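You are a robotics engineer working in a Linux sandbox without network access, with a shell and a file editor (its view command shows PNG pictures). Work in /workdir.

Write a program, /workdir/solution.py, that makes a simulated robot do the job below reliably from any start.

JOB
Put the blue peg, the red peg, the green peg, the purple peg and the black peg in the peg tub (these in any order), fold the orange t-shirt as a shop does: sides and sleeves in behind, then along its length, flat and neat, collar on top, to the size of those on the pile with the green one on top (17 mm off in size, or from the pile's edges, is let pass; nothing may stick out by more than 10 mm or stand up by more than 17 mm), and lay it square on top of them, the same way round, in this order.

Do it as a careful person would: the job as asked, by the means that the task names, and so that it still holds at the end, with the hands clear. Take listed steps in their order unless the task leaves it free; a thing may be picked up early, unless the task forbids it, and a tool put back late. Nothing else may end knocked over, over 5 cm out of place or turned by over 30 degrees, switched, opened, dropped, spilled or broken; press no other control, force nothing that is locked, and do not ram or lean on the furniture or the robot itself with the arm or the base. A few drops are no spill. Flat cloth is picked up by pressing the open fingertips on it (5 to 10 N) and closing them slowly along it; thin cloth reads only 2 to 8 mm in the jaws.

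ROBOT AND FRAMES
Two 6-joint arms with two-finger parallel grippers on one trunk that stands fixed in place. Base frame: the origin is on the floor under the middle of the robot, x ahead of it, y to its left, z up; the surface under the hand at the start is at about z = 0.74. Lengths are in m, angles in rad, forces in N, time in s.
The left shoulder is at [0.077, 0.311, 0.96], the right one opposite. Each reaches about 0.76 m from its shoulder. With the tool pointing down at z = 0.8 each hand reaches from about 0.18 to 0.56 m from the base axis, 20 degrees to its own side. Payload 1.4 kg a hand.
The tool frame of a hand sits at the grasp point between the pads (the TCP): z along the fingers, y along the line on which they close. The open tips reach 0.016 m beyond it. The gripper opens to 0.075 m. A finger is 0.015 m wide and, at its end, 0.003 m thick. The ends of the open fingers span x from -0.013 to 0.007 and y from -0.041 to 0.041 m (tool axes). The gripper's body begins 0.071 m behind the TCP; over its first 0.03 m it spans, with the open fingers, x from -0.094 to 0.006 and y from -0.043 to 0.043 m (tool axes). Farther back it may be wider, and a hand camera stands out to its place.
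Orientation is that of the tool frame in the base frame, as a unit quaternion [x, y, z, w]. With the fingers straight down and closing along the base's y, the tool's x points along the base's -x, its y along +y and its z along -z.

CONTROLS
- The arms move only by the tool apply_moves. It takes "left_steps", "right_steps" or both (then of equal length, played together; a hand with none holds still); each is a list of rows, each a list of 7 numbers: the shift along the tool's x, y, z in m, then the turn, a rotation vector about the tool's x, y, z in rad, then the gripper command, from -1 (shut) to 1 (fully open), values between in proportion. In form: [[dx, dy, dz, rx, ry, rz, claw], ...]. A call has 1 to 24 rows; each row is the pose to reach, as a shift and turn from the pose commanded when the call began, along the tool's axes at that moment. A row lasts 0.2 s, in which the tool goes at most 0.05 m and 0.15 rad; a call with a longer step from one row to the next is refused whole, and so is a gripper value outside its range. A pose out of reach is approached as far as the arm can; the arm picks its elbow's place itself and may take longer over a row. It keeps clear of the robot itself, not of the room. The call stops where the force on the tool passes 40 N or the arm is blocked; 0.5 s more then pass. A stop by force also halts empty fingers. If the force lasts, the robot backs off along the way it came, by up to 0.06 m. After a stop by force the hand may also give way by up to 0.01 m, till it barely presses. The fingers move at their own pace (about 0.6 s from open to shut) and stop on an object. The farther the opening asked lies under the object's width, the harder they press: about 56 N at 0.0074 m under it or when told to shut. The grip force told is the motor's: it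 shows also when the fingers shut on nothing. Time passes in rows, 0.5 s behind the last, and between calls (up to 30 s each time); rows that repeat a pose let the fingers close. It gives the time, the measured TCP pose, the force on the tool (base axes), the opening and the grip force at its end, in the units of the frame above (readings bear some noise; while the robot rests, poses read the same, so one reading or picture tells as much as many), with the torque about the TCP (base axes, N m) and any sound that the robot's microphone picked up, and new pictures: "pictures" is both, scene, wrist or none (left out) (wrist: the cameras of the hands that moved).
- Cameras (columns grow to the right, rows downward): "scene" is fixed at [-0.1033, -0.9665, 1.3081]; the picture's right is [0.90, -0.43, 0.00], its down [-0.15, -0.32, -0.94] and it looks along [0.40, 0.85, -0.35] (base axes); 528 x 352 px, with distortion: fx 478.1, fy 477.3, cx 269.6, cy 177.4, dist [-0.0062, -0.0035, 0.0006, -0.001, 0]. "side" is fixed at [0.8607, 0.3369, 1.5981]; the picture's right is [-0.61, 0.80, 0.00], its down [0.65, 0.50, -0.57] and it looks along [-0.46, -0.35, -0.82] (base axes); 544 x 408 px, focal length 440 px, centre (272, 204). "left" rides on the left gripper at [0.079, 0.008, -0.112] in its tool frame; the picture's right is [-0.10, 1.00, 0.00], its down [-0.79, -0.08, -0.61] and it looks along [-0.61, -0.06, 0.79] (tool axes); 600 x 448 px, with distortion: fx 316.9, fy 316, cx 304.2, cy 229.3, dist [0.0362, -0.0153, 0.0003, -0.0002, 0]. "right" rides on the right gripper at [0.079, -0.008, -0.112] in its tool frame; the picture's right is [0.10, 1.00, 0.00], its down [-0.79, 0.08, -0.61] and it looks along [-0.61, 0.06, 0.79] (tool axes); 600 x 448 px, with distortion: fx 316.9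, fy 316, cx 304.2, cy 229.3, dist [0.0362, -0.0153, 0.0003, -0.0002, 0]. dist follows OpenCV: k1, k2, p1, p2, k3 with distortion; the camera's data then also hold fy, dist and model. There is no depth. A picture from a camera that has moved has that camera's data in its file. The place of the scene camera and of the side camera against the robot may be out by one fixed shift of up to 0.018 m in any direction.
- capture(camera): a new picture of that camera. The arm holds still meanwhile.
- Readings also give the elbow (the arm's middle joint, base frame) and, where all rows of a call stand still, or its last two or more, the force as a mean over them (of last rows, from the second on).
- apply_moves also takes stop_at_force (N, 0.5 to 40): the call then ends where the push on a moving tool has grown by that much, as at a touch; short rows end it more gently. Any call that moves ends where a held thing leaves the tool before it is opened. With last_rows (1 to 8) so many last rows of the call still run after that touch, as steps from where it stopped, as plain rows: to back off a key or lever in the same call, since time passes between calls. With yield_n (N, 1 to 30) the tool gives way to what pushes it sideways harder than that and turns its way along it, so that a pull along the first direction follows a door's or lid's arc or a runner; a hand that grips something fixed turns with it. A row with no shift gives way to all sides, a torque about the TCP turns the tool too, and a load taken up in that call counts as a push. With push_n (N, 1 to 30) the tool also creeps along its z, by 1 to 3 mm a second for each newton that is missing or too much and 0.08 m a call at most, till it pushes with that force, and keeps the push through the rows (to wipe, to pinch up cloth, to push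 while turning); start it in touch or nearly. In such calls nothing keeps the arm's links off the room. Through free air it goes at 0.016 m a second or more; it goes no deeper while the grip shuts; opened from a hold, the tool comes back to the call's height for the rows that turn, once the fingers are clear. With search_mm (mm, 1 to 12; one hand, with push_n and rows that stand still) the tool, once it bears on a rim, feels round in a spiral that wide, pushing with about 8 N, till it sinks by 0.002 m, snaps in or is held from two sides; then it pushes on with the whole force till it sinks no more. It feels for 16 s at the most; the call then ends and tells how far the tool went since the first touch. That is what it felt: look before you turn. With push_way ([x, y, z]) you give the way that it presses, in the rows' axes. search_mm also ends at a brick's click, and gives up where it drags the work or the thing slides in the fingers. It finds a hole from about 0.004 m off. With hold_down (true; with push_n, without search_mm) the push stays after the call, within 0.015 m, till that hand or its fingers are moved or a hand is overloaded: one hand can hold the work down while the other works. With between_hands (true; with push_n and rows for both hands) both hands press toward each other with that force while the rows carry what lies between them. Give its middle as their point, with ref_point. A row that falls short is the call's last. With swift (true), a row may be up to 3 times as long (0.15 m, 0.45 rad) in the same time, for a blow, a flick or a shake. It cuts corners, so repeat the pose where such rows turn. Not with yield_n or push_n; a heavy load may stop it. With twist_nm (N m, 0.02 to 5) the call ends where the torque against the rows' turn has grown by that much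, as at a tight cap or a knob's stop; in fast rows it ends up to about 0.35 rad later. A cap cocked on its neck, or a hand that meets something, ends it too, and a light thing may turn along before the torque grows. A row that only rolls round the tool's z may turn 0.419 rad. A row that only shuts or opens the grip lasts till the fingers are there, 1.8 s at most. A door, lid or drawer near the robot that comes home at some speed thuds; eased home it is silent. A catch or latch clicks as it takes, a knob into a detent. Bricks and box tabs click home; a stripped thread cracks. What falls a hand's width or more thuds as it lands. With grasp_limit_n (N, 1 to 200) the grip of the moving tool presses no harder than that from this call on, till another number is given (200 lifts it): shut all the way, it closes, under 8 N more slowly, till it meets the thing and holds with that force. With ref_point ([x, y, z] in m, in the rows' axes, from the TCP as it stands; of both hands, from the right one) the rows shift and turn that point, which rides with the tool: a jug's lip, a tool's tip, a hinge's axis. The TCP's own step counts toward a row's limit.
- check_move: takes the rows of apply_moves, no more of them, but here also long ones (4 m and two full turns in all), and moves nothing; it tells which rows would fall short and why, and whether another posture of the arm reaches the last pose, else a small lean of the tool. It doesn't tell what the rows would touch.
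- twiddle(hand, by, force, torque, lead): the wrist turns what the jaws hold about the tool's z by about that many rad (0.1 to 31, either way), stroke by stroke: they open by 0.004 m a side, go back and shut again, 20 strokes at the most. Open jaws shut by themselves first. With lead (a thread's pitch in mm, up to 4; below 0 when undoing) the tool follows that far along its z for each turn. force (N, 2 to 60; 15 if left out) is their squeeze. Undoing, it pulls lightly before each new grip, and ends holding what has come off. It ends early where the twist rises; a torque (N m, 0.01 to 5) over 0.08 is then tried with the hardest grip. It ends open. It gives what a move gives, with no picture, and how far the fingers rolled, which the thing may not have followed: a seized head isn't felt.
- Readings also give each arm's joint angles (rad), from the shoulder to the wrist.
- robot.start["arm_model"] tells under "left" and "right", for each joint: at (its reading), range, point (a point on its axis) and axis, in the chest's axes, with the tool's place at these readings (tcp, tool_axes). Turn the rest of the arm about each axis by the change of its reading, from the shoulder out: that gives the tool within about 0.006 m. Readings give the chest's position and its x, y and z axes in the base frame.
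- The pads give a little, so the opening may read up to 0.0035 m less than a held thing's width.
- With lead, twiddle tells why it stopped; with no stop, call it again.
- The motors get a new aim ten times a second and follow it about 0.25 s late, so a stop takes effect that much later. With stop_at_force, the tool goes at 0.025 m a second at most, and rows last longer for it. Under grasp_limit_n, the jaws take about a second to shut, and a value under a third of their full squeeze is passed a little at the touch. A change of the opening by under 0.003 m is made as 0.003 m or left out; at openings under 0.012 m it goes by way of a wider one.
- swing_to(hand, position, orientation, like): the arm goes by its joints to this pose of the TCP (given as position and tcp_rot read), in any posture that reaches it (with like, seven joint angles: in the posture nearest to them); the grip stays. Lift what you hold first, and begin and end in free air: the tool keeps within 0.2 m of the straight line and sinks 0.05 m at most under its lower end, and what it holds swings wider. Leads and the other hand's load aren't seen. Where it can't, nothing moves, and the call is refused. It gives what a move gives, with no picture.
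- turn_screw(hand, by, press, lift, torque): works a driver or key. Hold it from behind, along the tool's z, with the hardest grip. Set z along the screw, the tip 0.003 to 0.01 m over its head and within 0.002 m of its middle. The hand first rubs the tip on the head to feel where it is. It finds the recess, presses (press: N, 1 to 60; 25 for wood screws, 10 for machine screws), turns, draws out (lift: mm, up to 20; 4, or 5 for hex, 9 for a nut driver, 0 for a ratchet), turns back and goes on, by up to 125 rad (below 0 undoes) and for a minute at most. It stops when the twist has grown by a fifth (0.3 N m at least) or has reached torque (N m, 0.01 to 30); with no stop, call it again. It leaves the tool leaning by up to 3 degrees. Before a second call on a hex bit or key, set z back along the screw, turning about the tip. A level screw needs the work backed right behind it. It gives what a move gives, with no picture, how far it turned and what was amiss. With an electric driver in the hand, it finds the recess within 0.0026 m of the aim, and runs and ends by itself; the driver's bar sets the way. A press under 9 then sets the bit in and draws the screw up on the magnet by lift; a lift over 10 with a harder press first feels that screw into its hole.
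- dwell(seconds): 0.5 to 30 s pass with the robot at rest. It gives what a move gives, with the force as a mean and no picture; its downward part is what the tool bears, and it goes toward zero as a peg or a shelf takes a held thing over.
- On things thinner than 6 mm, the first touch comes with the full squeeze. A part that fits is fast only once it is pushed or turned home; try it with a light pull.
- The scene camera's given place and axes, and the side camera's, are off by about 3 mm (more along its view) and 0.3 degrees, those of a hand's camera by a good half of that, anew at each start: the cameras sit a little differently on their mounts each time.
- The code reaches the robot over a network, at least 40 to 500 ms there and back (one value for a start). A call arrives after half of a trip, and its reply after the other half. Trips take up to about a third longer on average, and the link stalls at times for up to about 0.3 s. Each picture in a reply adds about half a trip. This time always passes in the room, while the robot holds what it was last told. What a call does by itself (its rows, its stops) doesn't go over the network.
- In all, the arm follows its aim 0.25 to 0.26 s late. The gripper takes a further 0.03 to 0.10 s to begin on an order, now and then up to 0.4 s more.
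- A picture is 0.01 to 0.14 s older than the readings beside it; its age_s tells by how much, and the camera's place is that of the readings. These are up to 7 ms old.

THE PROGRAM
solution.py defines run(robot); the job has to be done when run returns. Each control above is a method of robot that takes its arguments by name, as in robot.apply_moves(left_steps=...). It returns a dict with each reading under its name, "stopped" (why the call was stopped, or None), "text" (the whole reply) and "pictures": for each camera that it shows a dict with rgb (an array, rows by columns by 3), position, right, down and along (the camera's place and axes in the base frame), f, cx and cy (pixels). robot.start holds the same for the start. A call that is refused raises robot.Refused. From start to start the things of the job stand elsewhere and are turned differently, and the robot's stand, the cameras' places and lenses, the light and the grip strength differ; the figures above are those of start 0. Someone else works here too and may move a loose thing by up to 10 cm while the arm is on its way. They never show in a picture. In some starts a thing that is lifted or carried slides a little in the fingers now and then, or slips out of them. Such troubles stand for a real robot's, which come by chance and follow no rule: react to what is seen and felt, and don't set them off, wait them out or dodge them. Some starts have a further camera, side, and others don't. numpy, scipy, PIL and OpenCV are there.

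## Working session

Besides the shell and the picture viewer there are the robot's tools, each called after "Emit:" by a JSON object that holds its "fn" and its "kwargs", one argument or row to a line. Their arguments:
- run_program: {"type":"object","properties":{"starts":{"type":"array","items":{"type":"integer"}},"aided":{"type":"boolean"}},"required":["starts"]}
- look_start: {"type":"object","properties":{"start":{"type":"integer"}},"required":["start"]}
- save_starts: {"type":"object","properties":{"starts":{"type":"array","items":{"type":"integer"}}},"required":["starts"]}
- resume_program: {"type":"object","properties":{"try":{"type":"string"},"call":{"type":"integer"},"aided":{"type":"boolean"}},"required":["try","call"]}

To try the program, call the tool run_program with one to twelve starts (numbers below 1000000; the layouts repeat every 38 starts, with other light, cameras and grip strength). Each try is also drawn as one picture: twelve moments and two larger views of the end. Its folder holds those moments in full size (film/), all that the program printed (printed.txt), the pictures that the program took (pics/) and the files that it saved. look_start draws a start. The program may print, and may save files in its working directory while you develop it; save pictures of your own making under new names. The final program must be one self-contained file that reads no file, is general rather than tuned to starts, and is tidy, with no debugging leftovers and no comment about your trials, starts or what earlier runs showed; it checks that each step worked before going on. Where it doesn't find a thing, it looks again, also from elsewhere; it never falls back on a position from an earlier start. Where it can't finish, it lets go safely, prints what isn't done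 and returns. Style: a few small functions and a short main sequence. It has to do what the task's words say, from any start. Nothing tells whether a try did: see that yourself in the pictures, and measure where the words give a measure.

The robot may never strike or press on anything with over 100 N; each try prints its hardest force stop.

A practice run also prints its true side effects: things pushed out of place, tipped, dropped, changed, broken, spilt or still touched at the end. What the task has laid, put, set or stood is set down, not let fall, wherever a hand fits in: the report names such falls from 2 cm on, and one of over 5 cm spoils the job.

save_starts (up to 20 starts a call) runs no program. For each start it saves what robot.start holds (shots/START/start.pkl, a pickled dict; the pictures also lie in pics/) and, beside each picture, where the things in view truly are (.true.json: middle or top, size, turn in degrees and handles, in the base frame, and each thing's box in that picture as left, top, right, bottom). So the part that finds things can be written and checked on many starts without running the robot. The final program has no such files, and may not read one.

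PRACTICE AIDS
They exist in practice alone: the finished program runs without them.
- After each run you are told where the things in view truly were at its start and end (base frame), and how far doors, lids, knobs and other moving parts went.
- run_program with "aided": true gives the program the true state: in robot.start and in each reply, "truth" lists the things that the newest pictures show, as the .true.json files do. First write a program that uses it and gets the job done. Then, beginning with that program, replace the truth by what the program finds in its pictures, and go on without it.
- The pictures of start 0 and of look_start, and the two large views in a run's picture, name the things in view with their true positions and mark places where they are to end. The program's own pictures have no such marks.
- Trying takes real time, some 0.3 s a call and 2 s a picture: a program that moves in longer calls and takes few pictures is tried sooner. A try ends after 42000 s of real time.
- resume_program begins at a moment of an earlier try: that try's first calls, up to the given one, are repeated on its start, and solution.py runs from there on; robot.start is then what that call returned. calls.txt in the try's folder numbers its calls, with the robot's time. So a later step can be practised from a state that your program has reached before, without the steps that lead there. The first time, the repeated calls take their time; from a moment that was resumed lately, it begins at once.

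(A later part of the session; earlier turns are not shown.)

```bash
cd /workdir; cat src/c_pegs.py src/d_main.py; cat build.sh; cat dev/harness.py dev/x11.py
```

```text
# ---------------------------------------------------------------- finding the things

def find_shirt(rig):
    """The pose of the open shirt; its outline also serves to calibrate both arms."""
    pics = []
    for place, yaw in (((0.42, -0.25), 90), ((0.45, -0.25), -70), ((0.45, 0.0), 70), ((0.55, -0.5), -90)):
        pics.append(rig.overlook(rig.right, place, 0.4, rad(yaw)))
        shirt, score = match_shirt(pics)
        if score > 0.55 and len(pics) > 1:
            break
    if score < 0.45:
        raise Failed("the orange t-shirt was not found")
    rig.obstacles["beyond the table"] = (0.5, shirt[1] + 1.22, 0), (2.0, 1.0), 2.0
    views = {rig.right: ((0.0, -0.12, 0.3, -80), (0.32, -0.22, 0.23, -10), (0.36, 0.15, 0.28, 30), (0.03, 0.12, 0.24, 50)),
             rig.left: ((0.22, 0.05, 0.4, -90), (0.03, 0.14, 0.23, -60), (0.32, 0.2, 0.24, -40), (0.25, 0.15, 0.35, 20),
                        (0.03, 0.1, 0.3, -130))}
    for arm in (rig.right, rig.left):
        pics = [pic for pic in pics if pic.arm is arm]
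        pics += [rig.overlook(arm, placed(shirt, (u, v)), height, rad(yaw)) for u, v, height, yaw in views[arm]]
        fitted, error = calibrate(arm, pics, shirt)
        note(rig, "found", arm.name, fitted, "err", error, "offs", np.degrees(arm.errors[:6]), arm.errors[6:9], arm.errors[12:])
        shirt = fitted if arm is rig.right else shirt
        rig.park(arm)
    return shirt


def search(rig, arm, name, see, places):
    """Looks over one place after another, and then again from another side, till a thing is seen."""
    for yaw, place in product((90, -30), places):
        found = see(rig.overlook(arm, place, 0.4, rad(yaw) * np.sign(arm.bearing(place) + 0.3)))
        if found is not None:
            return found
    raise Failed(f"the {name} was not found")


# ---------------------------------------------------------------- the pegs

COLOURS = ["blue", "red", "green", "purple", "black"]
SLOTS = [(-0.02, 0), (0.02, 0), (-0.015, 1), (0.015, 1), (0.0, 2)]      # off the tub's middle, and the layer
LEFT = [(0.08, 0.35), (0.3, 0.36), (0.08, 0.5), (0.08, 0.15), (0.33, 0.52), (0.33, 0.15)]     # places to search, from the hem


def cheapest(options, fits, what):
    """The cheapest of some (cost, position, orientation) that fits."""
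    for _, p, R in sorted(options, key=lambda o: o[0]):
        if fits(p, R):
            return p, R
    raise Failed(f"{what} is out of reach")


def mouth(p, R):
    """The place over the tub's rim from which the hand goes down to p."""
    return at(p, RIM + 0.02) - 0.008 * at(R[:, 2], 0)


def tub_pose(arm, tub, slot, axis=None):
    """The hand's pose for setting a peg, whose axis in the hand is given, down in a slot of the tub."""
    fingers = np.array([[x, y * (0.016 + 0.28 * s), -s] for s in np.arange(0, 0.09, 0.01) for x in (0.009, -0.01 - 0.9 * s) for y in (-1, 1)])
    options, out = [], arm.bearing(tub)
    for turn, tilt in product(rad(np.arange(-40, 41, 10)), rad(np.arange(0, 56, 5))):
        R = pointing(out + turn, tilt)
        slant = 0.0 if axis is None else abs(R[2] @ axis)
        ends = np.outer([-1, 1], R[:, 0] * PEG[0] / 2 / np.linalg.norm(R[:2, 0]))
        for along, share, lift in product((0, 0.007, 0.014), (1, 0.7), (0, 0.008, 0.016, 0.03)):
            p = placed((*tub[:2], out + turn), (along, share * slot[0]), TABLE + 0.009 + 0.015 * slot[1] + slant * PEG[0] / 2 + lift)
            low = p + fingers @ R.T
            room = 0.058 - np.abs(local(tub, np.vstack([low[low[:, 2] < RIM], p + ends, mouth(p, R) + ends]))).max()
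            if room > 0.003:
                options.append((lift + 0.03 * slant + 0.01 * abs(tilt - 0.3) + 0.005 * abs(turn) + 0.02 * (1 - share)
                                + 3 * max(0.013 - room, 0), p, R))
    return cheapest(options, lambda p, R: arm.reaches(p, R) and arm.reaches(mouth(p, R), R), "the tub")


def peg_pose(arm, peg, tilt):
    """The hand's pose for taking a peg across its width, with about the given tilt."""
    options = [(abs(t - tilt) + 2 * abs(side) + 0.1 * abs(wrap(yaw - arm.bearing(peg))), at(peg, TABLE + 0.006 + 0.005 * abs(t)), pointing(yaw, t, side))
               for yaw, t, side in product((peg[2], peg[2] + np.pi), rad(np.arange(-35, 41, 5)), rad(np.arange(-30, 31, 10)))]
    return cheapest(options, lambda p, R: arm.reaches(p, R) and arm.reaches(p + 0.024 * UP, R), "a peg")


def take_peg(rig, arm, colour, peg, tilt):
    """Takes a peg after a close look; gives its axis in the hand, or None if it is not held."""
    for _ in range(3):
        R = peg_pose(arm, peg, tilt)[1]
        before, peg = peg, see_peg(rig.overlook(arm, peg, 0.235, angle(-R[:, 0])), colour)
        note(rig, colour, before, peg)
        if peg is None:
            return None
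        if np.linalg.norm(peg[:2] - before[:2]) < 0.02:
            break
    p, R = peg_pose(arm, peg, tilt)
    rig.go(arm, p + 0.024 * UP, R, 0.046)
    rig.settle(arm, within=0.003)
    arm.line(p, pace=0.008).stay().stay(4, gap=0.0)
    rig.play()
    note(rig, "grip", arm=arm)
    arm.line(arm.goal()[0] + 0.025 * UP).line(arm.above(*arm.goal()))
    rig.play()
    return R.T @ heading(peg[2]) if 0.01 < arm.opening < 0.03 else None


def see_tub_again(rig, arm, tub, places):
    """The tub's pose from close by."""
    for _ in range(3):
        before, tub = tub, see_tub(rig.overlook(arm, tub, 0.27, arm.bearing(tub)))
        note(rig, "tub", before, tub, arm=arm)
        if tub is None:
            tub = search(rig, arm, "peg tub", see_tub, [before, *places])
        rig.obstacles["tub"] = tub, TUB, RIM
        if np.linalg.norm(tub[:2] - before[:2]) < 0.025:
            break
    return tub


def put_peg(rig, arm, slot, axis, places):
    """Sets the held peg down in the tub; tells whether it stayed in the hand till then."""
    for attempt in range(3):
        tub = see_tub_again(rig, arm, rig.obstacles["tub"][0], places)
        p, R = tub_pose(arm, tub, (slot[0] / (1 + attempt), slot[1]), axis)
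        if arm.opening < 0.01:
            return False
        arm.swing(arm.above(p, R), R).line(mouth(p, R))
        if rig.settle(arm, within=0.003):
            arm.line(p, pace=0.012).stay()
            rig.play()
        note(rig, "down", p, arm=arm)
        held, inside = arm.opening > 0.01, np.linalg.norm(arm.pose()[0] - p) < 0.022 + 0.008 * attempt
        if inside:
            arm.stay(3, gap=max(arm.opening, 0.015) + 0.009)
        arm.line(mouth(p, R), R, pace=0.02).line(arm.above(p, R))
        rig.play()
        if inside:
            return held
    raise Failed("a peg could not be lowered into the tub")


def clear_pegs(rig, shirt):
    """Puts every peg that lies on the table in the tub."""
    arm, places = rig.left, placed(shirt, LEFT)
    rig.obstacles["tub"] = search(rig, arm, "peg tub", see_tub, places[1:]), TUB, RIM
    left, known, tries = set(COLOURS), {}, dict.fromkeys(COLOURS, 0)

    def see_pegs(pic):
        eye = pic.place()[0]
        for colour, peg in ((colour, see_peg(pic, colour)) for colour in COLOURS):
            if peg is not None:
                sight = at(peg, TABLE) + np.outer([0, 0.02, 0.04], eye - at(peg, TABLE)) / (eye[2] - TABLE)
                if box_distance(sight, *rig.obstacles["tub"]).min() > 0.003:
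                    known[colour] = peg
        return known or None

    while left:
        if not known:
            search(rig, arm, " and the ".join(f"{colour} peg" for colour in left), see_pegs, places)
        left |= set(known)
        tub, slot = rig.obstacles["tub"][0], SLOTS[-len(left)]
        colour = min(known, key=lambda c: (tries[c], np.linalg.norm(known[c][:2] - tub[:2])))
        tries[colour] += 1
        if tries[colour] > 5:
            raise Failed(f"not in the tub: {', '.join(left)}")
        axis = take_peg(rig, arm, colour, known.pop(colour), np.arccos(-tub_pose(arm, tub, slot)[1][2, 2]) / tries[colour])
        if axis is not None and put_peg(rig, arm, slot, axis, places):
            left.remove(colour)
        arm.gap = OPEN
        if not left:
            see_pegs(rig.overlook(arm, tub, 0.4, -np.pi / 2))
            left = set(known)
    rig.park(arm)


# ---------------------------------------------------------------- the job

def run(robot):
    rig = Rig(robot)
    to_do = ["put the pegs in the tub", "fold the t-shirt", "lay it square on the pile"]
    try:
        rig.park(rig.left)
        shirt = find_shirt(rig)
        clear_pegs(rig, shirt)
        to_do.pop(0)
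        packet, edge = fold_shirt(rig, shirt)
        save(rig, "packet", packet=packet, edge=edge)
        to_do.pop(0)
        stack(rig, packet, edge)
    except (Failed, robot.Refused) as reason:
        note(rig, "NOT DONE", to_do, reason)
        print(f"Not done: {'; '.join(to_do)} ({reason}).")
    with suppress(Failed, robot.Refused):
        put_down(rig)
        for arm in rig.arms:
            rig.park(arm)
# dev build: sh build.sh x11
(cat src/a_arm.py src/b_see.py src/c_pegs.py src/c_cloth.py; sed 's/^def run(/def job(/' src/d_main.py; cat dev/harness.py dev/$1.py) > solution.py


# ---------------------------------------------------------------- development harness
import os, pickle, time, traceback
np.set_printoptions(precision=4, suppress=True, linewidth=200)
T0 = time.time()
def say(*a):
    with open('dev.txt', 'a') as f:
        print('[%5.1f|%4.0f]' % (Spy.t, time.time() - T0), *[round(float(x), 4) if isinstance(x, (float, np.floating)) else x for x in a], file=f)
class Spy:
    t = 0.0
    def __init__(s, robot):
        Spy.me = s; s.r = robot; s.start = robot.start; s.Refused = robot.Refused; s.n = 0; s.log = []; s.truth = robot.start.get('truth'); s.last = robot.start
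    def __getattr__(s, name):
        f = getattr(s.r, name)
        def call(**kw):
            r = f(**kw); s.n += 1
            Spy.t = r.get('t', Spy.t); s.truth = r.get('truth', s.truth)
            if 'left_opening' in r: s.last = r
            if r.get('stopped'): say('STOPPED', s.n, r['stopped'][:90])
            elif 'out of reach' in r.get('text', ''): say('SHORT', s.n, r['text'].split('as the arm can:')[-1].split('\n')[0][:100])
            s.log.append((name, dict(kw), {k: v for k, v in r.items() if k != 'pictures'}))
            return r
        return call
def start_no():
    import re
    m = re.search(r'start(\d+)', os.getcwd()); return int(m.group(1)) if m else 0
SNAP = [0]
def ortho(pic, z=0.745, x=(0.12, 0.84), y=(-0.9, 0.15), res=0.0015):
    X, Y = np.meshgrid(np.arange(x[1], x[0], -res), np.arange(y[1], y[0], -res), indexing='ij')
    G = np.stack([X, Y, np.full(X.shape, z)], -1)
    return np.nan_to_num(np.dstack([pic.sample(pic.colour[..., k], G) for k in (2, 1, 0)]) * 215).clip(0, 255).astype(np.uint8)
def keep(im, tag):
    SNAP[0] += 1; cv2.imwrite('s%02d_%s.jpg' % (SNAP[0], tag), im, [1, 93])
def note(rig, tag, *a, arm=None, snap=False, pics=(), truth=None):
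    r = Spy.me
    for t in (r.truth or []) if truth else []:
        if truth + ' t-shirt' in t['name']: a += ('TRUE', t['centre'][:2], t.get('yaw', ''))
    if arm:
        p, R = arm.pose(); g, G = arm.goal(); h = arm.name
        a += ('err', ((p - g) * 1000).round(1), 'tilt %.0f' % np.degrees(np.arccos(-R[2, 2])), 'Fz', r.last[h + '_contact_force'][2], 'open', arm.opening, 'grip', r.last[h + '_gripper_force'])
    if pics and r.truth:
        a += tuple('top %.3f' % t['top_z'] for t in r.truth if 'orange' in t['name'])
    say('#%d' % r.n, tag, *a)
    if snap: keep(r.capture(camera=arm.name)['pictures'][arm.name]['rgb'][..., ::-1], tag)
    for p in pics: keep((p.colour[..., ::-1] * 215).clip(0, 255).astype(np.uint8), tag)
def run(robot):
    spy = Spy(robot)
    try:
        experiment(spy)
    except Exception:
        say([l for l in traceback.format_exc().split('\n') if l.startswith('Failed')], traceback.format_exc()[-700:]); print(traceback.format_exc()[-200:])
    finally:
        pickle.dump((robot.start, spy.log), open('log.pkl', 'wb'))
def save(rig, tag, **kw):
    """State for a later resume."""
    arms = {a.name: {k: v for k, v in a.__dict__.items() if k != 'obstacles'} for a in rig.arms}
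    pickle.dump((rig.robot.n, arms, rig.obstacles, kw), open(tag + '.pkl', 'wb')); say('saved', tag, 'call', rig.robot.n)
def restore(robot, run, tag):
    n, arms, obstacles, kw = pickle.load(open('/workdir/runs/%s/%s.pkl' % (run, tag), 'rb'))
    rig = Rig.__new__(Rig); rig.robot, rig.obstacles, rig.arms = robot, obstacles, []
    for name in ('left', 'right'):
        a = Arm.__new__(Arm); a.__dict__.update(arms[name]); a.obstacles = obstacles; rig.arms.append(a)
    rig.left, rig.right = rig.arms; robot.n = n
    robot.last = [r for _, _, r in pickle.load(open('/workdir/runs/%s/log.pkl' % run, 'rb'))[1][:n] if 'left_opening' in r][-1]
    return rig, kw
def note_side(rig, pile):
    arm = rig.right; p = placed(pile, (0, -0.17), 0.85)
    try:
        rig.go(arm, p, stance(arm, p, pile[2] + np.pi / 2, 0, 55, 45), OPEN)
    except Failed:
        pass
    note(rig, "side", pics=[rig.look(arm)])

def experiment(robot):
    say(time.ctime())
    job(robot)
    say('FINISHED')
```

```bash
cd /workdir; sed -n 1,420p src/c_cloth.py
```

```text
# ---------------------------------------------------------------- handling cloth

PACKET = np.array([0.229, 0.189])
PILE_TOP = TABLE + 0.042
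NARROW = 0.016                                  # with this opening the fingers hide little of a picture
BESIDE = 0.007                                  # how far beside an edge the outer fingertip is set down
THIN, THICK = 0.034, 0.042                      # openings for pinching an edge of the shirt, and the fold across it


def retry(step, times=3):
    """Repeats a step that fails."""
    for _ in range(times - 1):
        try:
            return step()
        except Failed as e:
            note(None, "RETRY", e)
    return step()


def stance(arm, p, yaw, side=0, tilt=0, least=-25):
    """The hand's orientation nearest to a wanted one (in degrees) with which it reaches a place and the air above it."""
    options = [(abs(t - tilt - 1) + 2 * abs(turn) + 1.5 * abs(lean), t, turn, lean)
               for t, turn, lean in product(range(least, 56, 5), (0, -12, 12, -25, 25), (0, -10, 10, -20, 20, -35, 35))]
    for _, t, turn, lean in sorted(options):
        R = pointing(yaw + rad(turn), rad(t), rad(side + lean))
        if arm.reaches(p, R) and arm.reaches(p + 0.02 * UP - 0.02 * R[:, 2], R):
            return R
    raise Failed(f"the place {np.round(p[:2], 2)} is out of the {arm.name} arm's reach")


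def hover(rig, arm, p, R, z):
    """The shirt's outline, taken to lie at the height z, from just above a place that the hand is going to touch."""
    p = p + 0.03 * UP - 0.03 * R[:, 2]
    if box_distance(p[None], *rig.obstacles["tub"])[0] < 0.07:
        p[2] = RIM + 0.018
    rig.go(arm, p, R, OPEN)
    pic = rig.look(arm)
    return pic.ground(pic.cloth, z)


def touch(rig, hands, gap, press, rise):
    """Sets the open fingertips of one hand or both down from a small height and presses them on."""
    for arm, (p, R) in hands.items():
        if np.linalg.norm(arm.goal()[0] - p) > 0.12:
            rig.go(arm, p + (rise + 0.015) * UP - 0.02 * R[:, 2], R, gap)
    for arm, (p, R) in hands.items():
        arm.line(p + rise * UP, R, gap, pace=0.02)
    rig.settle(*hands)
    for arm, (p, R) in hands.items():
        arm.line(p, R, pace=0.008).stay(press=press)
    rig.play()
    for arm in hands:
        note(rig, "touch", arm=arm, snap=len(hands) > 1)


def holding(arms, least=0.0008):
    return all(least < arm.opening < 0.015 for arm in arms)


def let_go(rig, arms, onward, gap=0.02, sweep=0.025):
    """Opens the fingers and strokes what they held flat."""
    for arm in arms:
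        p = arm.goal()[0]
        arm.line(p + 0.004 * onward, gap=gap).line(p + 0.008 * onward).line(p + sweep * onward + 0.006 * UP, pace=0.01)
        arm.line(p + (sweep + 0.005) * onward + 0.04 * UP)
    rig.play()


def put_down(rig):
    """Lowers whatever the hands still hold, and opens them."""
    for arm in rig.arms:
        p = arm.goal()[0]
        if arm.gap == 0 and arm.opening > 0.0008:
            tops = [box[2] for box in rig.obstacles.values() if box[2] < TRAVEL and box_distance(at(p, 0)[None], *box)[0] < 0.03]
            with suppress(Failed):
                arm.line(at(p, max([TABLE, *tops]) + 0.02), pace=0.015)
    rig.play()
    for arm in rig.arms:
        if arm.gap == 0:
            arm.stay(3, gap=0.04)
    rig.play()


def pinch(rig, hands, inward, gap, rise, least):
    """Pinches edges up: one fingertip goes down beside the edge and closes on the other, which holds the cloth.
    Gives how much farther in than meant each hand came down."""
    across = {arm: at(R[:, 1], 0) * np.sign(R[:, 1] @ inward) for arm, (_, R) in hands.items()}
    inner = {arm: edge + (gap - BESIDE) * across[arm] for arm, (edge, _) in hands.items()}
    touch(rig, {arm: (inner[arm] - gap / 2 * across[arm], hands[arm][1]) for arm in hands}, gap, 4.3, rise)
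    deeper = {arm: (arm.pose()[0] - arm.goal()[0]) @ inward for arm in hands}
    for i, width in enumerate([*np.linspace(gap, 0.013, int((gap - 0.013) / 0.007) + 2)[1:], 0, 0, 0]):
        for arm in hands:
            arm.step(inner[arm] - max(width / 2, 0.002) * across[arm], hands[arm][1], width, 4.3 - 0.4 * (i % 2))
    done = rig.play()
    for arm in hands:
        note(rig, "shut", arm=arm, snap=len(hands) > 1)
    if not (done and holding(hands, least)):
        let_go(rig, hands, -inward * done)
        raise Failed("the shirt could not be pinched")
    return deeper


def drag(rig, start, end, spot, z, press, within=0.02):
    """Presses the open fingertips on a spot of a thing and slides that from one pose to another; gives the pose aimed at."""
    arm, turn, options = rig.right, end[2] - start[2], []
    first, last = placed(start, spot, z), placed(end, spot, z)

    def tilts(p, yaw):
        return [t for t in rad(sorted(range(-25, 56, 5), key=abs))
                if arm.reaches(p, pointing(yaw, t)) and arm.reaches(p + 0.03 * UP, pointing(yaw, t))]

    for off in rad(np.arange(-60, 61, 12)):
        yaw = (arm.bearing(first) + arm.bearing(last) - turn) / 2 + off
        options += [(abs(a) + abs(b) + 0.1 * abs(off), yaw, a, b) for a, b in product(tilts(first, yaw)[:1], tilts(last, yaw + turn)[:1])]
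    if abs(turn) > 1 and min(options, default=[1])[0] > 0.6:
        return drag(rig, start, np.r_[end[:2], start[2] + turn / 3], spot, z, press)
    if not options:
        raise Failed(f"the way from {np.round(start[:2], 2)} to {np.round(end[:2], 2)} is out of reach")
    _, yaw, a, b = min(options)
    touch(rig, {arm: (first, pointing(yaw, a))}, OPEN, press, 0.016 if z < TABLE + 0.01 else 0.03)
    target = arm.pose()[0] + last - first
    for s in np.linspace(0, 1, int(max(np.linalg.norm(last - first) / 0.012, abs(turn) / 0.08)) + 2)[1:]:
        arm.step(placed(start + s * (end - start), spot, z), pointing(yaw + 1.025 * s * turn, a + s * (b - a)), press=press)
    arm.stay(press=0.9 * press)
    done = rig.play()
    for _ in range(3):
        note(rig, "dragged", target - arm.pose()[0], arm=arm)
        short = at(target - arm.pose()[0], 0)
        if not done or np.linalg.norm(short) < within:
            break
        arm.line(arm.goal()[0] + short, press=press, pace=0.008)
        done = rig.play()
    here = at(arm.pose()[0], z)
    arm.line(here).line(here + 0.03 * UP)
    rig.play()
    return end


class Hold:
    """Both hands pinch the end of the folded shirt that lies away from its collar."""

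    def __init__(self, rig, pose, outline, gap, offsets=None):
        """With the hands' known offsets the grips are set square to the shirt; without, they follow its edge."""
        self.rig, self.offsets = rig, {}
        end, ahead, hands, grips = np.percentile(outline[:, 0], 3), heading(pose[2]), {}, {}

        def grip(points, side):
            v = edge_at(points, end + 0.05, side) - 0.022
            return median(points[(np.abs(side * points[:, 1] - v) < 0.012) & (np.abs(points[:, 0] - end) < 0.04), 0]), side * v

        for arm in (rig.right, rig.left):
            side = self.side(arm, pose)
            u, v = grip(outline, side)
            p = placed(pose, (u, v), TABLE + 0.005)
            R = self.facing(arm, p + 0.012 * ahead, pose, 4)
            seen = placed(pose, grip(local(pose, hover(rig, arm, p + 0.012 * ahead + 0.006 * UP, R, p[2])), side), p[2])
            note(rig, "grip", arm.name, np.array([u, v]), "offset", seen - p)
            if np.linalg.norm(seen - p) > 0.04:
                raise Failed("the shirt has moved")
            grips[arm], self.offsets[arm], hands[arm] = (u, side * v), seen - p, (seen, R)
        if offsets:
            along = {arm: (p - offsets[arm]) @ ahead for arm, (p, _) in hands.items()}
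            hands = {arm: (p + (np.mean([*along.values()]) - along[arm]) * ahead, R) for arm, (p, R) in hands.items()}
            grips = {arm: (np.mean([u for u, _ in grips.values()]), v) for arm, (_, v) in grips.items()}
        deeper = pinch(rig, hands, ahead, gap, 0.024, 0.002)
        self.grips = {arm: (u + gap - BESIDE + deeper[arm], v) for arm, (u, v) in grips.items()}
        self.u = np.mean([u for u, _ in self.grips.values()])
        note(rig, "deeper", np.array([*deeper.values()]))

    @staticmethod
    def side(arm, frame):
        return arm.side * np.sign(np.cos(frame[2]))

    def facing(self, arm, p, frame, lean):
        """The hand points to the shirt's middle line, leaning out of the other hand's way."""
        side = self.side(arm, frame)
        return stance(arm, p, frame[2] - side * np.pi / 2, side * lean, 25, 25)

    def poses(self, frame, u, z, slope):
        """The hands' poses at a place along a frame and a height, with the cloth hanging from them at a slope in degrees."""
        cos, sin = heading(rad(slope))[:2]
        places = {arm: placed(frame, (u + (depth - self.u) * cos, self.side(arm, frame) * v), z - (depth - self.u) * sin) + self.offsets[arm]
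                  for arm, (depth, v) in self.grips.items()}
        return {arm: (p, self.facing(arm, p, frame, 5 + 17 * cos)) for arm, p in places.items()}

    def reaches(self, frame, *way):
        with suppress(Failed):
            return self.poses(frame, *way)

    def carry(self, frame, *ways, again=True):
        """Takes the hands through some (place along a frame, height, slope)."""
        for way in ways:
            ends = self.poses(frame, *way)
            count = int(max(np.linalg.norm(p - arm.goal()[0]) for arm, (p, _) in ends.items()) / 0.016) + 1
            for arm, (p, R) in ends.items():
                p0, R0 = arm.goal()
                for s in np.arange(1, count + 1) / count:
                    arm.step(p0 + s * (p - p0), blend(R0, R, s))
        done = self.rig.play()
        for arm in self.grips:
            note(self.rig, "carried", done, arm=arm, snap=True)
        if not holding(self.grips):
            raise Failed("the shirt slipped out of a hand")
        if not done and again:
            self.carry(frame, ways[-1], again=False)

    def lift(self, frame, *way):
        """Lifts the end a little; if it slips, puts it back."""
        low = {arm: arm.goal() for arm in self.grips}
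        try:
            self.carry(frame, way)
        except Failed:
            for arm, (p, R) in low.items():
                arm.line(p + 0.005 * UP, R, pace=0.015)
            let_go(self.rig, self.grips, -heading(frame[2]))
            raise


# ---------------------------------------------------------------- folding the shirt

ALONG, LINES = (0.02, 0.34), (0.084, 0.085)     # the side folds: distances from the hem, and from the middle line
RIM_POINTS = np.vstack([np.linspace(a, b, int(np.linalg.norm(b - a) / 0.005) + 2) for a, b in zip(OUTLINE, np.roll(OUTLINE, -1, 0))])


def see_shirt(rig, shirt, known):
    """The shirt's pose, found by a known part of its outline, and its whole outline in that frame."""
    rig.park(rig.left)
    for _ in range(3):
        pics = [rig.overlook(rig.right, placed(shirt, (0.22, 0.11 * side)), 0.39, -side * rad(75), NARROW) for side in (1, -1)]
        points = merged(*(pic.ground(pic.cloth, TABLE + 0.004) for pic in pics), shirt)
        before, shirt = shirt, align(known, points, shirt)
        note(rig, "shirt", shirt, shirt - before, pics=pics)
        if np.linalg.norm(shirt[:2] - before[:2]) < 0.04:
            break
    return shirt, local(shirt, points)


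def bring_near(rig, shirt, outline, edge, too_far):
    """Slides the shirt, as far as there is room, till it is within easy reach; gives its new pose, or None if it stays."""
    rim = placed(shirt, outline[::15])
    hem = min(rim[:, 0])

    def room(shift):
        return min(box_distance(rim + shift, *rig.obstacles[name]).min() for name in ("pile", "tub"))

    def cost(shift):
        overhang = max(min(edge + 0.01, hem), 0.25) - hem - shift[0]
        return (max(too_far(shift), 0) + 0.2 * np.linalg.norm(shift) + 0.015 * shift.any()
                + 3 * max(overhang, 0) + 3 * max(least - room(shift), 0))

    least = min(0.04, room(0))
    shift = min((np.array([x, y, 0]) / 100 for x, y in product(range(-12, 10), range(-14, 21))), key=cost)
    note(rig, "slide", shift, "edge", edge, "room", room(0), room(shift), "far", too_far(0 * shift), too_far(shift))
    if not shift.any():
        return None
    right, left = edge_at(outline, 0.13, -1), edge_at(outline, 0.13, 1)
    way = local((0, 0, shirt[2]), shift / np.linalg.norm(shift))
    lead = min(0.15, ((left + right) / 2 - 0.06) / (abs(way[1]) + 1e-6))
    return drag(rig, shirt, shirt + shift, (0.23, 0.4 * (left - right)) + lead * way, CLOTH, 3.0)


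def fold_corner(rig, shirt, side, guess, corner, lines, least):
    """Pinches the outline near a guess and lays it over the fold line, as the given corner of the open shirt or as it lies."""
    arm, inward = rig.right, -side * heading(shirt[2] + np.pi / 2)
    outward, within, along, lands, slack = ((135, 0.04, 0.02, 0.02, 0.01) if guess[0] < 0.07 else
                                            (76, 0.035 if corner is None else 0.07, -0.003, -0.011, 0.006))
    guess = placed(shirt, np.multiply(guess, [1, side]), CLOTH)
    points = hover(rig, arm, guess, stance(arm, guess + 0.015 * inward, shirt[2], -4 * side), CLOTH)
    points = points[np.linalg.norm(points - guess, axis=1) < within]
    if len(points) < 10:
        raise Failed("a corner of the shirt is not where it should be")
    seen = points[np.argsort(points @ heading(shirt[2] + side * rad(outward)))[-3:]].mean(0)
    corner = local(shirt, seen) * [1, side] if corner is None else corner
    line = np.interp(corner[0], ALONG, lines)
    note(rig, "corner", side, corner, "line", line, "off", local(shirt, seen) - local(shirt, guess))
    place = at(seen, TABLE + 0.002) + along * heading(shirt[2])
    R0 = stance(arm, place + 0.012 * inward, shirt[2], -4 * side)
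    pinch(rig, {arm: (place, R0)}, inward, THIN, 0.016, least)
    start, flap = arm.goal()[0], max(corner[1] + BESIDE - THIN - line, 0.015)
    end = placed(shirt, (corner[0] + lands, side * (line - flap + slack)), TABLE + (0.02 if side > 0 and flap > 0.1 else 0.012))
    R1 = stance(arm, end, shirt[2], 15 * side)
    for a in np.linspace(0, np.pi, int(np.linalg.norm(end - start) / 0.015) + 2)[1:]:
        share = 0.3 * (1 - np.cos(a)) + 0.4 * a / np.pi
        arm.line(start + share * (end - start) + 0.7 * flap * np.sin(a) * UP, blend(R0, R1, share))
    if not rig.play() and holding([arm]):
        arm.line(end, R1, pace=0.015)
        rig.play()
    note(rig, "laid", arm=arm)
    let_go(rig, [arm], inward)


def sticking_out(outline, side, lines):
    """What is left to fold on one side, as (where it lies, which corner of the open shirt it is, if known)."""
    points = outline * [1, side]
    out = points[points[:, 1] > np.interp(points[:, 0], ALONG, lines) + 0.03]
    sleeve = out[out[:, 0] > 0.2]
    if len(out) < 15:
        return []
    if (np.linalg.norm(out - HALF[0], axis=1) < 0.015).any() and (sleeve[:, 1] > 0.22).any():
        return [(HALF[0], HALF[0]), ((0.295, 0.245), HALF[3])]
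    tip = sleeve[sleeve[:, 1].argmax()] if len(sleeve) > 15 else out[(out @ [-0.4, 1]).argmax()]
    return [(tip, HALF[0] if tip[0] < 0.07 else HALF[3] if tip[1] > 0.2 else None)]


def fold_side(rig, shirt, outline, side, edge):
    """Folds one side and its sleeve in, then whatever still sticks out; the second side makes up the width."""
    lines, sleeves = np.array(LINES), [(0.32, 0.25), (0.32, 0.25 * side)]
    known = RIM_POINTS[RIM_POINTS[:, 1] > -0.04] if side < 0 else outline[outline[:, 1] < 0.06]
    moved = bring_near(rig, shirt, outline, edge, lambda shift: max(rig.right.span(p + shift) for p in placed(shirt, sleeves)) - 0.63)
    if moved is not None:
        shirt, outline = see_shirt(rig, moved, known)
    if side > 0:
        off = np.array([edge_at(outline, 0.07, -1), edge_at(outline, 0.31, -1)]) - lines + [0, 0.003]
        lines -= np.clip(0.65 * off, -0.015, 0.012)
        note(rig, "right edge off", off)
    for attempt in range(7):
        jobs = sticking_out(outline, side, lines)
        if not jobs:
            return shirt, outline
        try:
            for job in jobs:
                fold_corner(rig, shirt, side, *job, lines, 0.0015 if attempt < 2 else 0.0008)
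        except Failed as e:
            note(rig, "RETRY", e)
        shirt, outline = see_shirt(rig, shirt, known)
    raise Failed("a side of the shirt would not stay folded in")


def centred(shirt, outline):
    """The frame along the middle of the shirt with its sides folded, and the outline in it."""
    stations = np.array([0.04, 0.13, 0.22, 0.31, 0.39])
    right, left = (np.array([edge_at(outline, u, side) for u in stations]) for side in (-1, 1))
    slope, middle = np.polyfit(stations, (left - right) / 2, 1)
    note(None, "strip", right, left, "length", np.percentile(outline[:, 0], [3, 99.5]))
    return np.r_[placed(shirt, (0, middle))[:2], shirt[2] + slope], local((0, middle, slope), outline)


def fold_length(rig, strip, outline, edge):
    """Lifts the hem with both hands, which draws the shirt nearer, and lays it on the shoulders; gives the packet's rough pose."""
    fold = max(edge + 0.04, 0.27)
    moved = bring_near(rig, strip, outline, edge, lambda shift: rig.left.span((fold + 0.17, strip[1] + shift[1] + 0.07)) - 0.58)

    def take():
        pose, rim = centred(*see_shirt(rig, strip if moved is None else moved, outline))
        hold = Hold(rig, pose, rim, THIN)
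        hold.lift(pose, hold.u + 0.015, TABLE + 0.07, 60)
        return pose, rim, hold

    strip, outline, hold = retry(take)
    back = hold.u + fold - 0.04 - strip[0]
    hold.carry(strip, (back, TABLE + 0.27, 85))
    hold.carry(strip, (back + 0.015, TABLE + 0.19, 95), (back + 0.08, TABLE + 0.168, 115), (back + 0.14, TABLE + 0.12, 140))
    pic = rig.look(rig.right)
    guess = np.r_[placed(strip, (fold - 0.21 - strip[0], -0.008))[:2], strip[2]]
    points = pic.ground(pic.cloth, TABLE + 0.004) - hold.offsets[rig.right]
    collar = outline[(outline[:, 0] > 0.41) & (np.abs(outline[:, 1]) < 0.07)]
    base = align(collar, points[local(guess, points)[:, 0] > 0.36], guess, 0.013)
    note(rig, "base", local(guess, placed(base, (0.4, 0))) - (0.4, 0), base[2] - guess[2], pics=[pic])
    end = 0.445 - hold.u
    hold.carry(np.r_[placed(base, (0, 0.009))[:2], base[2]], (end - 0.02, TABLE + 0.055, 165), (end, TABLE + 0.025, 180))
    rig.settle(*rig.arms, within=0.004)
    let_go(rig, rig.arms, heading(base[2]))
    return np.r_[placed(base, (0.34, 0))[:2], base[2]]


def fold_shirt(rig, shirt):
    """Folds the sides in and the hem up; gives the folded shirt's pose and the table's near edge."""
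    find_pile(rig, placed(shirt, [(0.17, -0.42), (0.17, -0.55), (0.0, -0.45), (0.33, -0.45)]))
    shirt, outline = see_shirt(rig, shirt, RIM_POINTS)
    edge = table_edge(rig.overlook(rig.right, shirt, 0.35, rad(-80)), shirt)
    for side in (-1, 1):
        shirt, outline = fold_side(rig, shirt, outline, side, edge)
    save(rig, "strip", shirt=shirt, outline=outline, edge=edge)
    packet, size, _ = see_packet(rig, fold_length(rig, shirt, outline, edge), TABLE)
    if np.abs(size - PACKET).max() > 0.04:
        raise Failed(f"the folded shirt measures {np.round(size, 3)} m")
    return packet, edge


# ---------------------------------------------------------------- onto the pile

AROUND = np.array([[0, 0.2, 0], [0, -0.2, 0], [0.15, 0, 0]])


def find_pile(rig, places):
    """The pose of the pile's top shirt, from straight above it."""
    def see(pic):
        patch = max(pic.blobs("green", 1500), key=len, default=None)
        if patch is not None and see_pile(pic) is None:
            pic = rig.overlook(rig.right, pic.ground(patch, PILE_TOP).mean(0), 0.4, -np.pi / 2, NARROW)
        return see_pile(pic)

    rig.obstacles.pop("pile", None)
    pile = search(rig, rig.right, "pile with the green t-shirt", see, places)
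    again = see_pile(rig.overlook(rig.right, pile, 0.4, pile[2] - np.pi / 2, NARROW))
    pile = pile if again is None else again
    rig.obstacles["pile"] = pile, PACKET, PILE_TOP
    note(rig, "pile", pile, truth="green")
    return pile


def see_packet(rig, guess, z):
    """Pose (middle, heading to the collar), size and outline of the folded shirt that lies on the height z."""
    rig.park(rig.left)
    for _ in range(3):
        pic = rig.overlook(rig.right, guess, 0.355 + z - TABLE, wrap(guess[2], np.pi) + (np.pi / 2 if z == TABLE else -np.pi / 2), NARROW)
        if len(pic.cloth) < 100:
            pic = search(rig, rig.right, "folded shirt", lambda pic: pic if len(pic.cloth) > 100 else None, guess + AROUND)
        box = fit_box(pic, pic.cloth[::2], z + np.array([0.004, 0.016]))
        points = pic.ground(pic.cloth, z + 0.012)
        before, (guess, size) = guess, frame_round(points, guess[2] + wrap(box[0][2] - guess[2], np.pi / 2))
        note(rig, "packet", guess, size, "fit", box[1], box[2], pics=[pic], truth="orange")
        if np.linalg.norm(guess[:2] - before[:2]) < 0.025:
            break
    return guess, size, local(guess, points)


def move_to(rig, see, pose, goal, z, press):
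```

```bash
cd /workdir; sed -n 420,602p src/c_cloth.py; ls dev runs | head -100
```

```text
def move_to(rig, see, pose, goal, z, press):
    """Slides a folded thing, with the fingertips pressed on it at the height z, till it is seen near a goal."""
    for attempt in range(4):
        way, turn = local(goal, pose), abs(pose[2] - goal[2])
        if np.linalg.norm(way) < 0.02 + 0.004 * attempt and turn < 0.2 + 0.03 * attempt:
            return pose
        lead = 0.04 * (z > TABLE + 0.03 and np.linalg.norm(way) > 0.1)
        pose = see(drag(rig, pose, goal, -lead * way / np.linalg.norm(way), z, press))
    if np.linalg.norm(pose[:2] - goal[:2]) > 0.04 or abs(pose[2] - goal[2]) > rad(22):
        raise Failed(f"a folded shirt could not be slid to {np.round(goal[:2], 2)}")
    return pose


BENDS = np.arange(-3, 3.1, 0.75)[:, None]       # curvatures along which two fingertips can steer the pile
STRIDES = 0.012 * np.arange(45)
SIDES = np.array([1, -1j])[:, None, None]       # which way its near and its left side are pushed; the plane is taken as complex
SPOTS = -SIDES * (PACKET[:, None, None] / 2 + 0.013j * BENDS)        # where they are pushed for each bend


def arcs(arm, place, yaw, edge, spare):
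    """Where pushes take the pile, by side, bend and stride: its places (NaN if out of reach) and headings."""
    yaw = np.asarray(yaw)[..., None, None, None] + BENDS * STRIDES * np.abs(SIDES)
    ahead = SIDES * np.exp(1j * yaw)
    place = np.asarray(place)[..., None, None, None] + STRIDES[1] * (np.cumsum(ahead, -1) - ahead)
    spot = place + SPOTS * np.exp(1j * yaw)
    out, camera = spot - complex(*arm.points[0, :2]), spot - 0.2 * ahead
    fits = np.abs(out) + spare < 0.505 + 0.175 * np.maximum(np.cos(np.angle(out / ahead)), -0.3)
    fits &= (spot.real - spare > edge + 0.04) & ((camera.real - spare > 0.2) | (camera.imag + spare < -0.56))
    return np.where(np.logical_and.accumulate(fits, -1) | (STRIDES == 0), place, np.nan), yaw


def steer(arm, pile, home, edge):
    """The first of the two pushes that take the pile nearest to its home: its way, its spot and the pile's poses."""
    def miss(place, yaw):
        return np.hypot(np.abs(place - complex(*home[:2])), 0.1 * (yaw - home[2]))

    places, yaws = arcs(arm, complex(*pile[:2]), pile[2], edge, 0)
    effort = (0.01 + 0.1 * SIDES.real + 0.005 * BENDS ** 2) * STRIDES
    cost = miss(*arcs(arm, places, yaws, edge, 0.035)) + 1.5 * effort + 0.004 * (STRIDES > 0)
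    cost = np.nan_to_num(cost, nan=9).min((3, 4, 5)) + effort + (STRIDES < 0.02)
    side, bend, last = np.unravel_index(cost.argmin(), cost.shape)
    path = np.c_[places[side, bend].real, places[side, bend].imag, yaws[side, bend]][:min(last + 1, 18)]
    if cost.min() < miss(complex(*pile[:2]), pile[2]):
        return SIDES[side, 0, 0], SPOTS[side, bend, 0], path
    return None


def push(rig, way, spot, path):
    """Pushes a side of the pile with the open fingertips, as far along a path as the hand gets; gives the pose aimed at."""
    arm = rig.right
    rig.obstacles.pop("pile", None)

    def poses(flip, tilt):
        stops = [(path[0], spot - 0.05 * way, 0.03), (path[0], spot - 0.025 * way, 0), *((pose, spot - 0.004 * way, 0) for pose in path)]
        hands = [(placed(pose, (c.real, c.imag), TABLE + 0.0065 + 0.0001 * abs(tilt) + up), pointing(pose[2] + np.angle(flip * way), rad(tilt)))
                 for pose, c, up in stops]
        return list(takewhile(lambda hand: arm.reaches(*hand), hands))

    hands = max(poses(-1, -22), poses(-1, -30), poses(-1, -15), poses(1, 45), key=len)
    note(rig, "push", np.angle(way), np.array([spot.real, spot.imag]), path[0], "to", path[max(len(hands) - 3, 0)], "of", len(path), len(hands) - 2)
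    if len(hands) < 4:
        return path[0]
    rig.go(arm, *hands[0], OPEN)
    arm.line(*hands[1], pace=0.015)
    rig.settle(arm, within=0.003)
    rise = 0.0
    for i, (p, R) in enumerate(hands[2:]):
        arm.line(p + rise * UP, R, pace=0.015)
        if i % 3 == 0 or i == len(hands) - 3:
            if not rig.play():
                break
            note(rig, "leg", rise, arm=arm)
            rise = np.clip(rise + 0.7 * (p[2] - arm.pose()[0][2]), -0.007, 0.01)
    note(rig, "pushed", arm=arm, snap=True)
    arm.line(at(arm.pose()[0], p[2] + 0.012) - 0.025 * heading(path[i, 2] + np.angle(way)))
    rig.play()
    return path[i]


def push_back(rig, see, pile, home, edge):
    """Pushes the pile back to where it lay; gives its pose."""
    for attempt in range(8):
        note(rig, "home", local(pile, home), np.degrees(pile[2] - home[2]))
        there = np.linalg.norm(pile[:2] - home[:2]) < 0.016 + 0.002 * attempt and abs(pile[2] - home[2]) < 0.3
        plan = None if there else steer(rig.right, pile, home, edge)
        if plan is None:
            break
        pile = see(push(rig, *plan))
    return pile


def work_places(rig, edge):
    """Poses side by side for the folded shirt, turned round, and for the pile, in which both hands reach them."""
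    def cost(p):
        room = box_distance(at(p, TABLE)[None], *rig.obstacles["tub"])[0]
        return p[0] - p[1] + 5 * max(0.16 - room, 0) + 5 * max(rig.right.span(p) - 0.46, 0)

    x, y = min(np.array(list(product(max(edge + 0.1, 0.335) + np.arange(0, 0.06, 0.01), np.arange(-0.2, 0.01, 0.01)))), key=cost)
    return np.array([x, y, np.pi]), np.array([max(edge + 0.105, 0.385), y - 0.228, 0.05])


def pile_offsets(rig, pile):
    """How far each hand has to go from where it reckons, to put its corner of the shirt on the pile's corner."""
    offsets = {}
    for arm in rig.arms:
        p = placed(pile, (-0.09, arm.side * 0.07), PILE_TOP + 0.035)
        rig.go(arm, p, stance(arm, p, pile[2] - arm.side * np.pi / 2, arm.side * 15, 25, 25), OPEN)
        pic = rig.look(arm)
        points = local(pile, pic.ground(max(pic.blobs("green", 1500), key=len, default=[]), TABLE + 0.03))
        u = median(points[(np.abs(arm.side * points[:, 1] - 0.06) < 0.015) & (points[:, 0] < -0.07), 0])
        offsets[arm] = np.array([u + 0.108, arm.side * (edge_at(points, -0.06, arm.side) - 0.09)])
        note(rig, "probe", arm.name, offsets[arm])
        if np.linalg.norm(offsets[arm]) > 0.04:
            raise Failed("the pile has moved")
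    common = np.mean([u for u, _ in offsets.values()])
    return {arm: placed((0, 0, pile[2]), (0.5 * u + 0.35 * common - 0.0007 * arm.side - 0.002, v + 0.003 * arm.side - 0.0035), 0)
            for arm, (u, v) in offsets.items()}


def lay_on_pile(rig, packet, pile, offsets):
    """Lifts the folded shirt by its fold and lays it on the pile, collar end first."""
    def take():
        pose, size, outline = see_packet(rig, packet, TABLE)
        hold = Hold(rig, pose, outline, THICK, offsets)
        hold.lift(pose, hold.u + 0.003, TABLE + 0.05, 30)
        return pose, size[0] / 2, hold

    packet, half, hold = retry(take)
    hang = half - hold.u + 0.005
    top = PILE_TOP + hang + 0.03
    hold.carry(packet, (-0.02, top, 90))
    hold.offsets = offsets
    far = next((u for u in half + np.arange(0.04, -0.2, -0.02) if hold.reaches(pile, u, top, 80)), 0)
    note(rig, "far", far - half)
    hold.carry(pile, (far, top, 80), (far - 0.01, top - 0.055, 75))
    hold.carry(pile, (half - 0.07, PILE_TOP + 0.6 * hang, 50), (hold.u + 0.03, PILE_TOP + 0.05, 20))
    hold.offsets[rig.left] += 0.006 * UP        # the left arm sags at this reach
    hold.carry(pile, (hold.u, PILE_TOP + 0.022, 0))
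    rig.settle(*rig.arms)
    note(rig, "down", arm=rig.left)
    note(rig, "down", arm=rig.right)
    let_go(rig, rig.arms, -heading(pile[2]), 0.025, 0.04)


def stack(rig, packet, edge):
    """Brings the pile within reach of both hands, lays the folded shirt over onto it, and pushes it back."""
    turned, near = work_places(rig, edge)
    packet = move_to(rig, lambda guess: see_packet(rig, guess, TABLE)[0], packet, turned, TABLE + 0.015, 5.5)
    home = pile = find_pile(rig, [rig.obstacles["pile"][0]])

    def see(guess):
        return see_packet(rig, guess, PILE_TOP)[0] if covered else find_pile(rig, [guess, home])

    covered = False
    try:
        pile = move_to(rig, see, pile, near, PILE_TOP - 0.003, 6.5)
        try:
            offsets = pile_offsets(rig, pile)
        except Failed:
            rig.park(rig.left)
            pile = move_to(rig, see, see(pile), near, PILE_TOP - 0.003, 6.5)
            offsets = pile_offsets(rig, pile)
        save(rig, "near", packet=packet, pile=pile, home=home)
        lay_on_pile(rig, packet, pile, offsets)
        covered = True
        packet, size, outline = see_packet(rig, pile, PILE_TOP)
        note(rig, "LAID", local(pile, packet), np.degrees(packet[2] - pile[2]), size)
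        save(rig, "laid", packet=packet, pile=pile, home=home)
        note_side(rig, pile)
        if np.linalg.norm([*local(pile, packet), 0.1 * (packet[2] - pile[2])]) > 0.003:
            drag(rig, packet, pile, (0, 0), PILE_TOP + 0.012, 1.5 + 2 * (start_no() % 2), 0.002)
            packet, size, outline = see_packet(rig, pile, PILE_TOP)
            note(rig, "SQUARED", local(pile, packet), np.degrees(packet[2] - pile[2]), size)
            note_side(rig, pile)
    finally:
        put_down(rig)
        rig.park(rig.left)
        end = push_back(rig, see, pile if covered else see(pile), home, edge)
    edges = np.abs(np.percentile(local(pile, placed(packet, outline)), [1, 99], axis=0)) - PACKET / 2
    if max(np.abs(edges).max(), np.abs(size - PACKET).max()) > 0.017:
        raise Failed(f"the shirt measures {np.round(size, 3)} m and lies up to {np.abs(edges).max():.3f} m off the pile's edges")
    if np.linalg.norm(end[:2] - home[:2]) > 0.05 or abs(end[2] - home[2]) > rad(30):
        raise Failed("the pile is not back in its place")
dev:
a.png
b.png
b1.py
b2.py
b3.py
b4.py
base.py
c1.py
c2.py
c3.py
c4.py
c5.py
cal.pkl
cal.py
dry.py
e1.py
e2.py
fake.py
fit.py
fk.sh
geo.py
h1.py
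h2.py
h3.py
h4.py
h5.py
h6.py
h7.py
h8.py
h9.py
half.npy
hand_left.npy
hand_right.npy
harness.py
homes.pkl
kin.py
kin0.py
lay.py
ld.py
lib0.py
m.py
mont.py
o.png
p1.py
p10.py
p11.py
p12.py
p2.py
p3.py
p4.py
p5.py
p6.py
p7.py
p8.py
p9.py
plot.py
ps.py
q1.py
q2.py
q3.py
q4.py
q5.py
r1.py
r2.py
r3.py
r4.py
r5.py
r6.py
r7.py
r8.py
r9.py
replay.py
scene0.png
side0.png
side1.png
src_007
t1.py
t2.py
t3.py
t4.py
t5.py
t6.py
t7.py
t8.py
v.py
v1.py
v2.py
v3.py
v4.py
v5.py
v6.py
v7.py
x1.py
x10.py
x11.py
x2.py
x3.py
x4.py
x5.py
```

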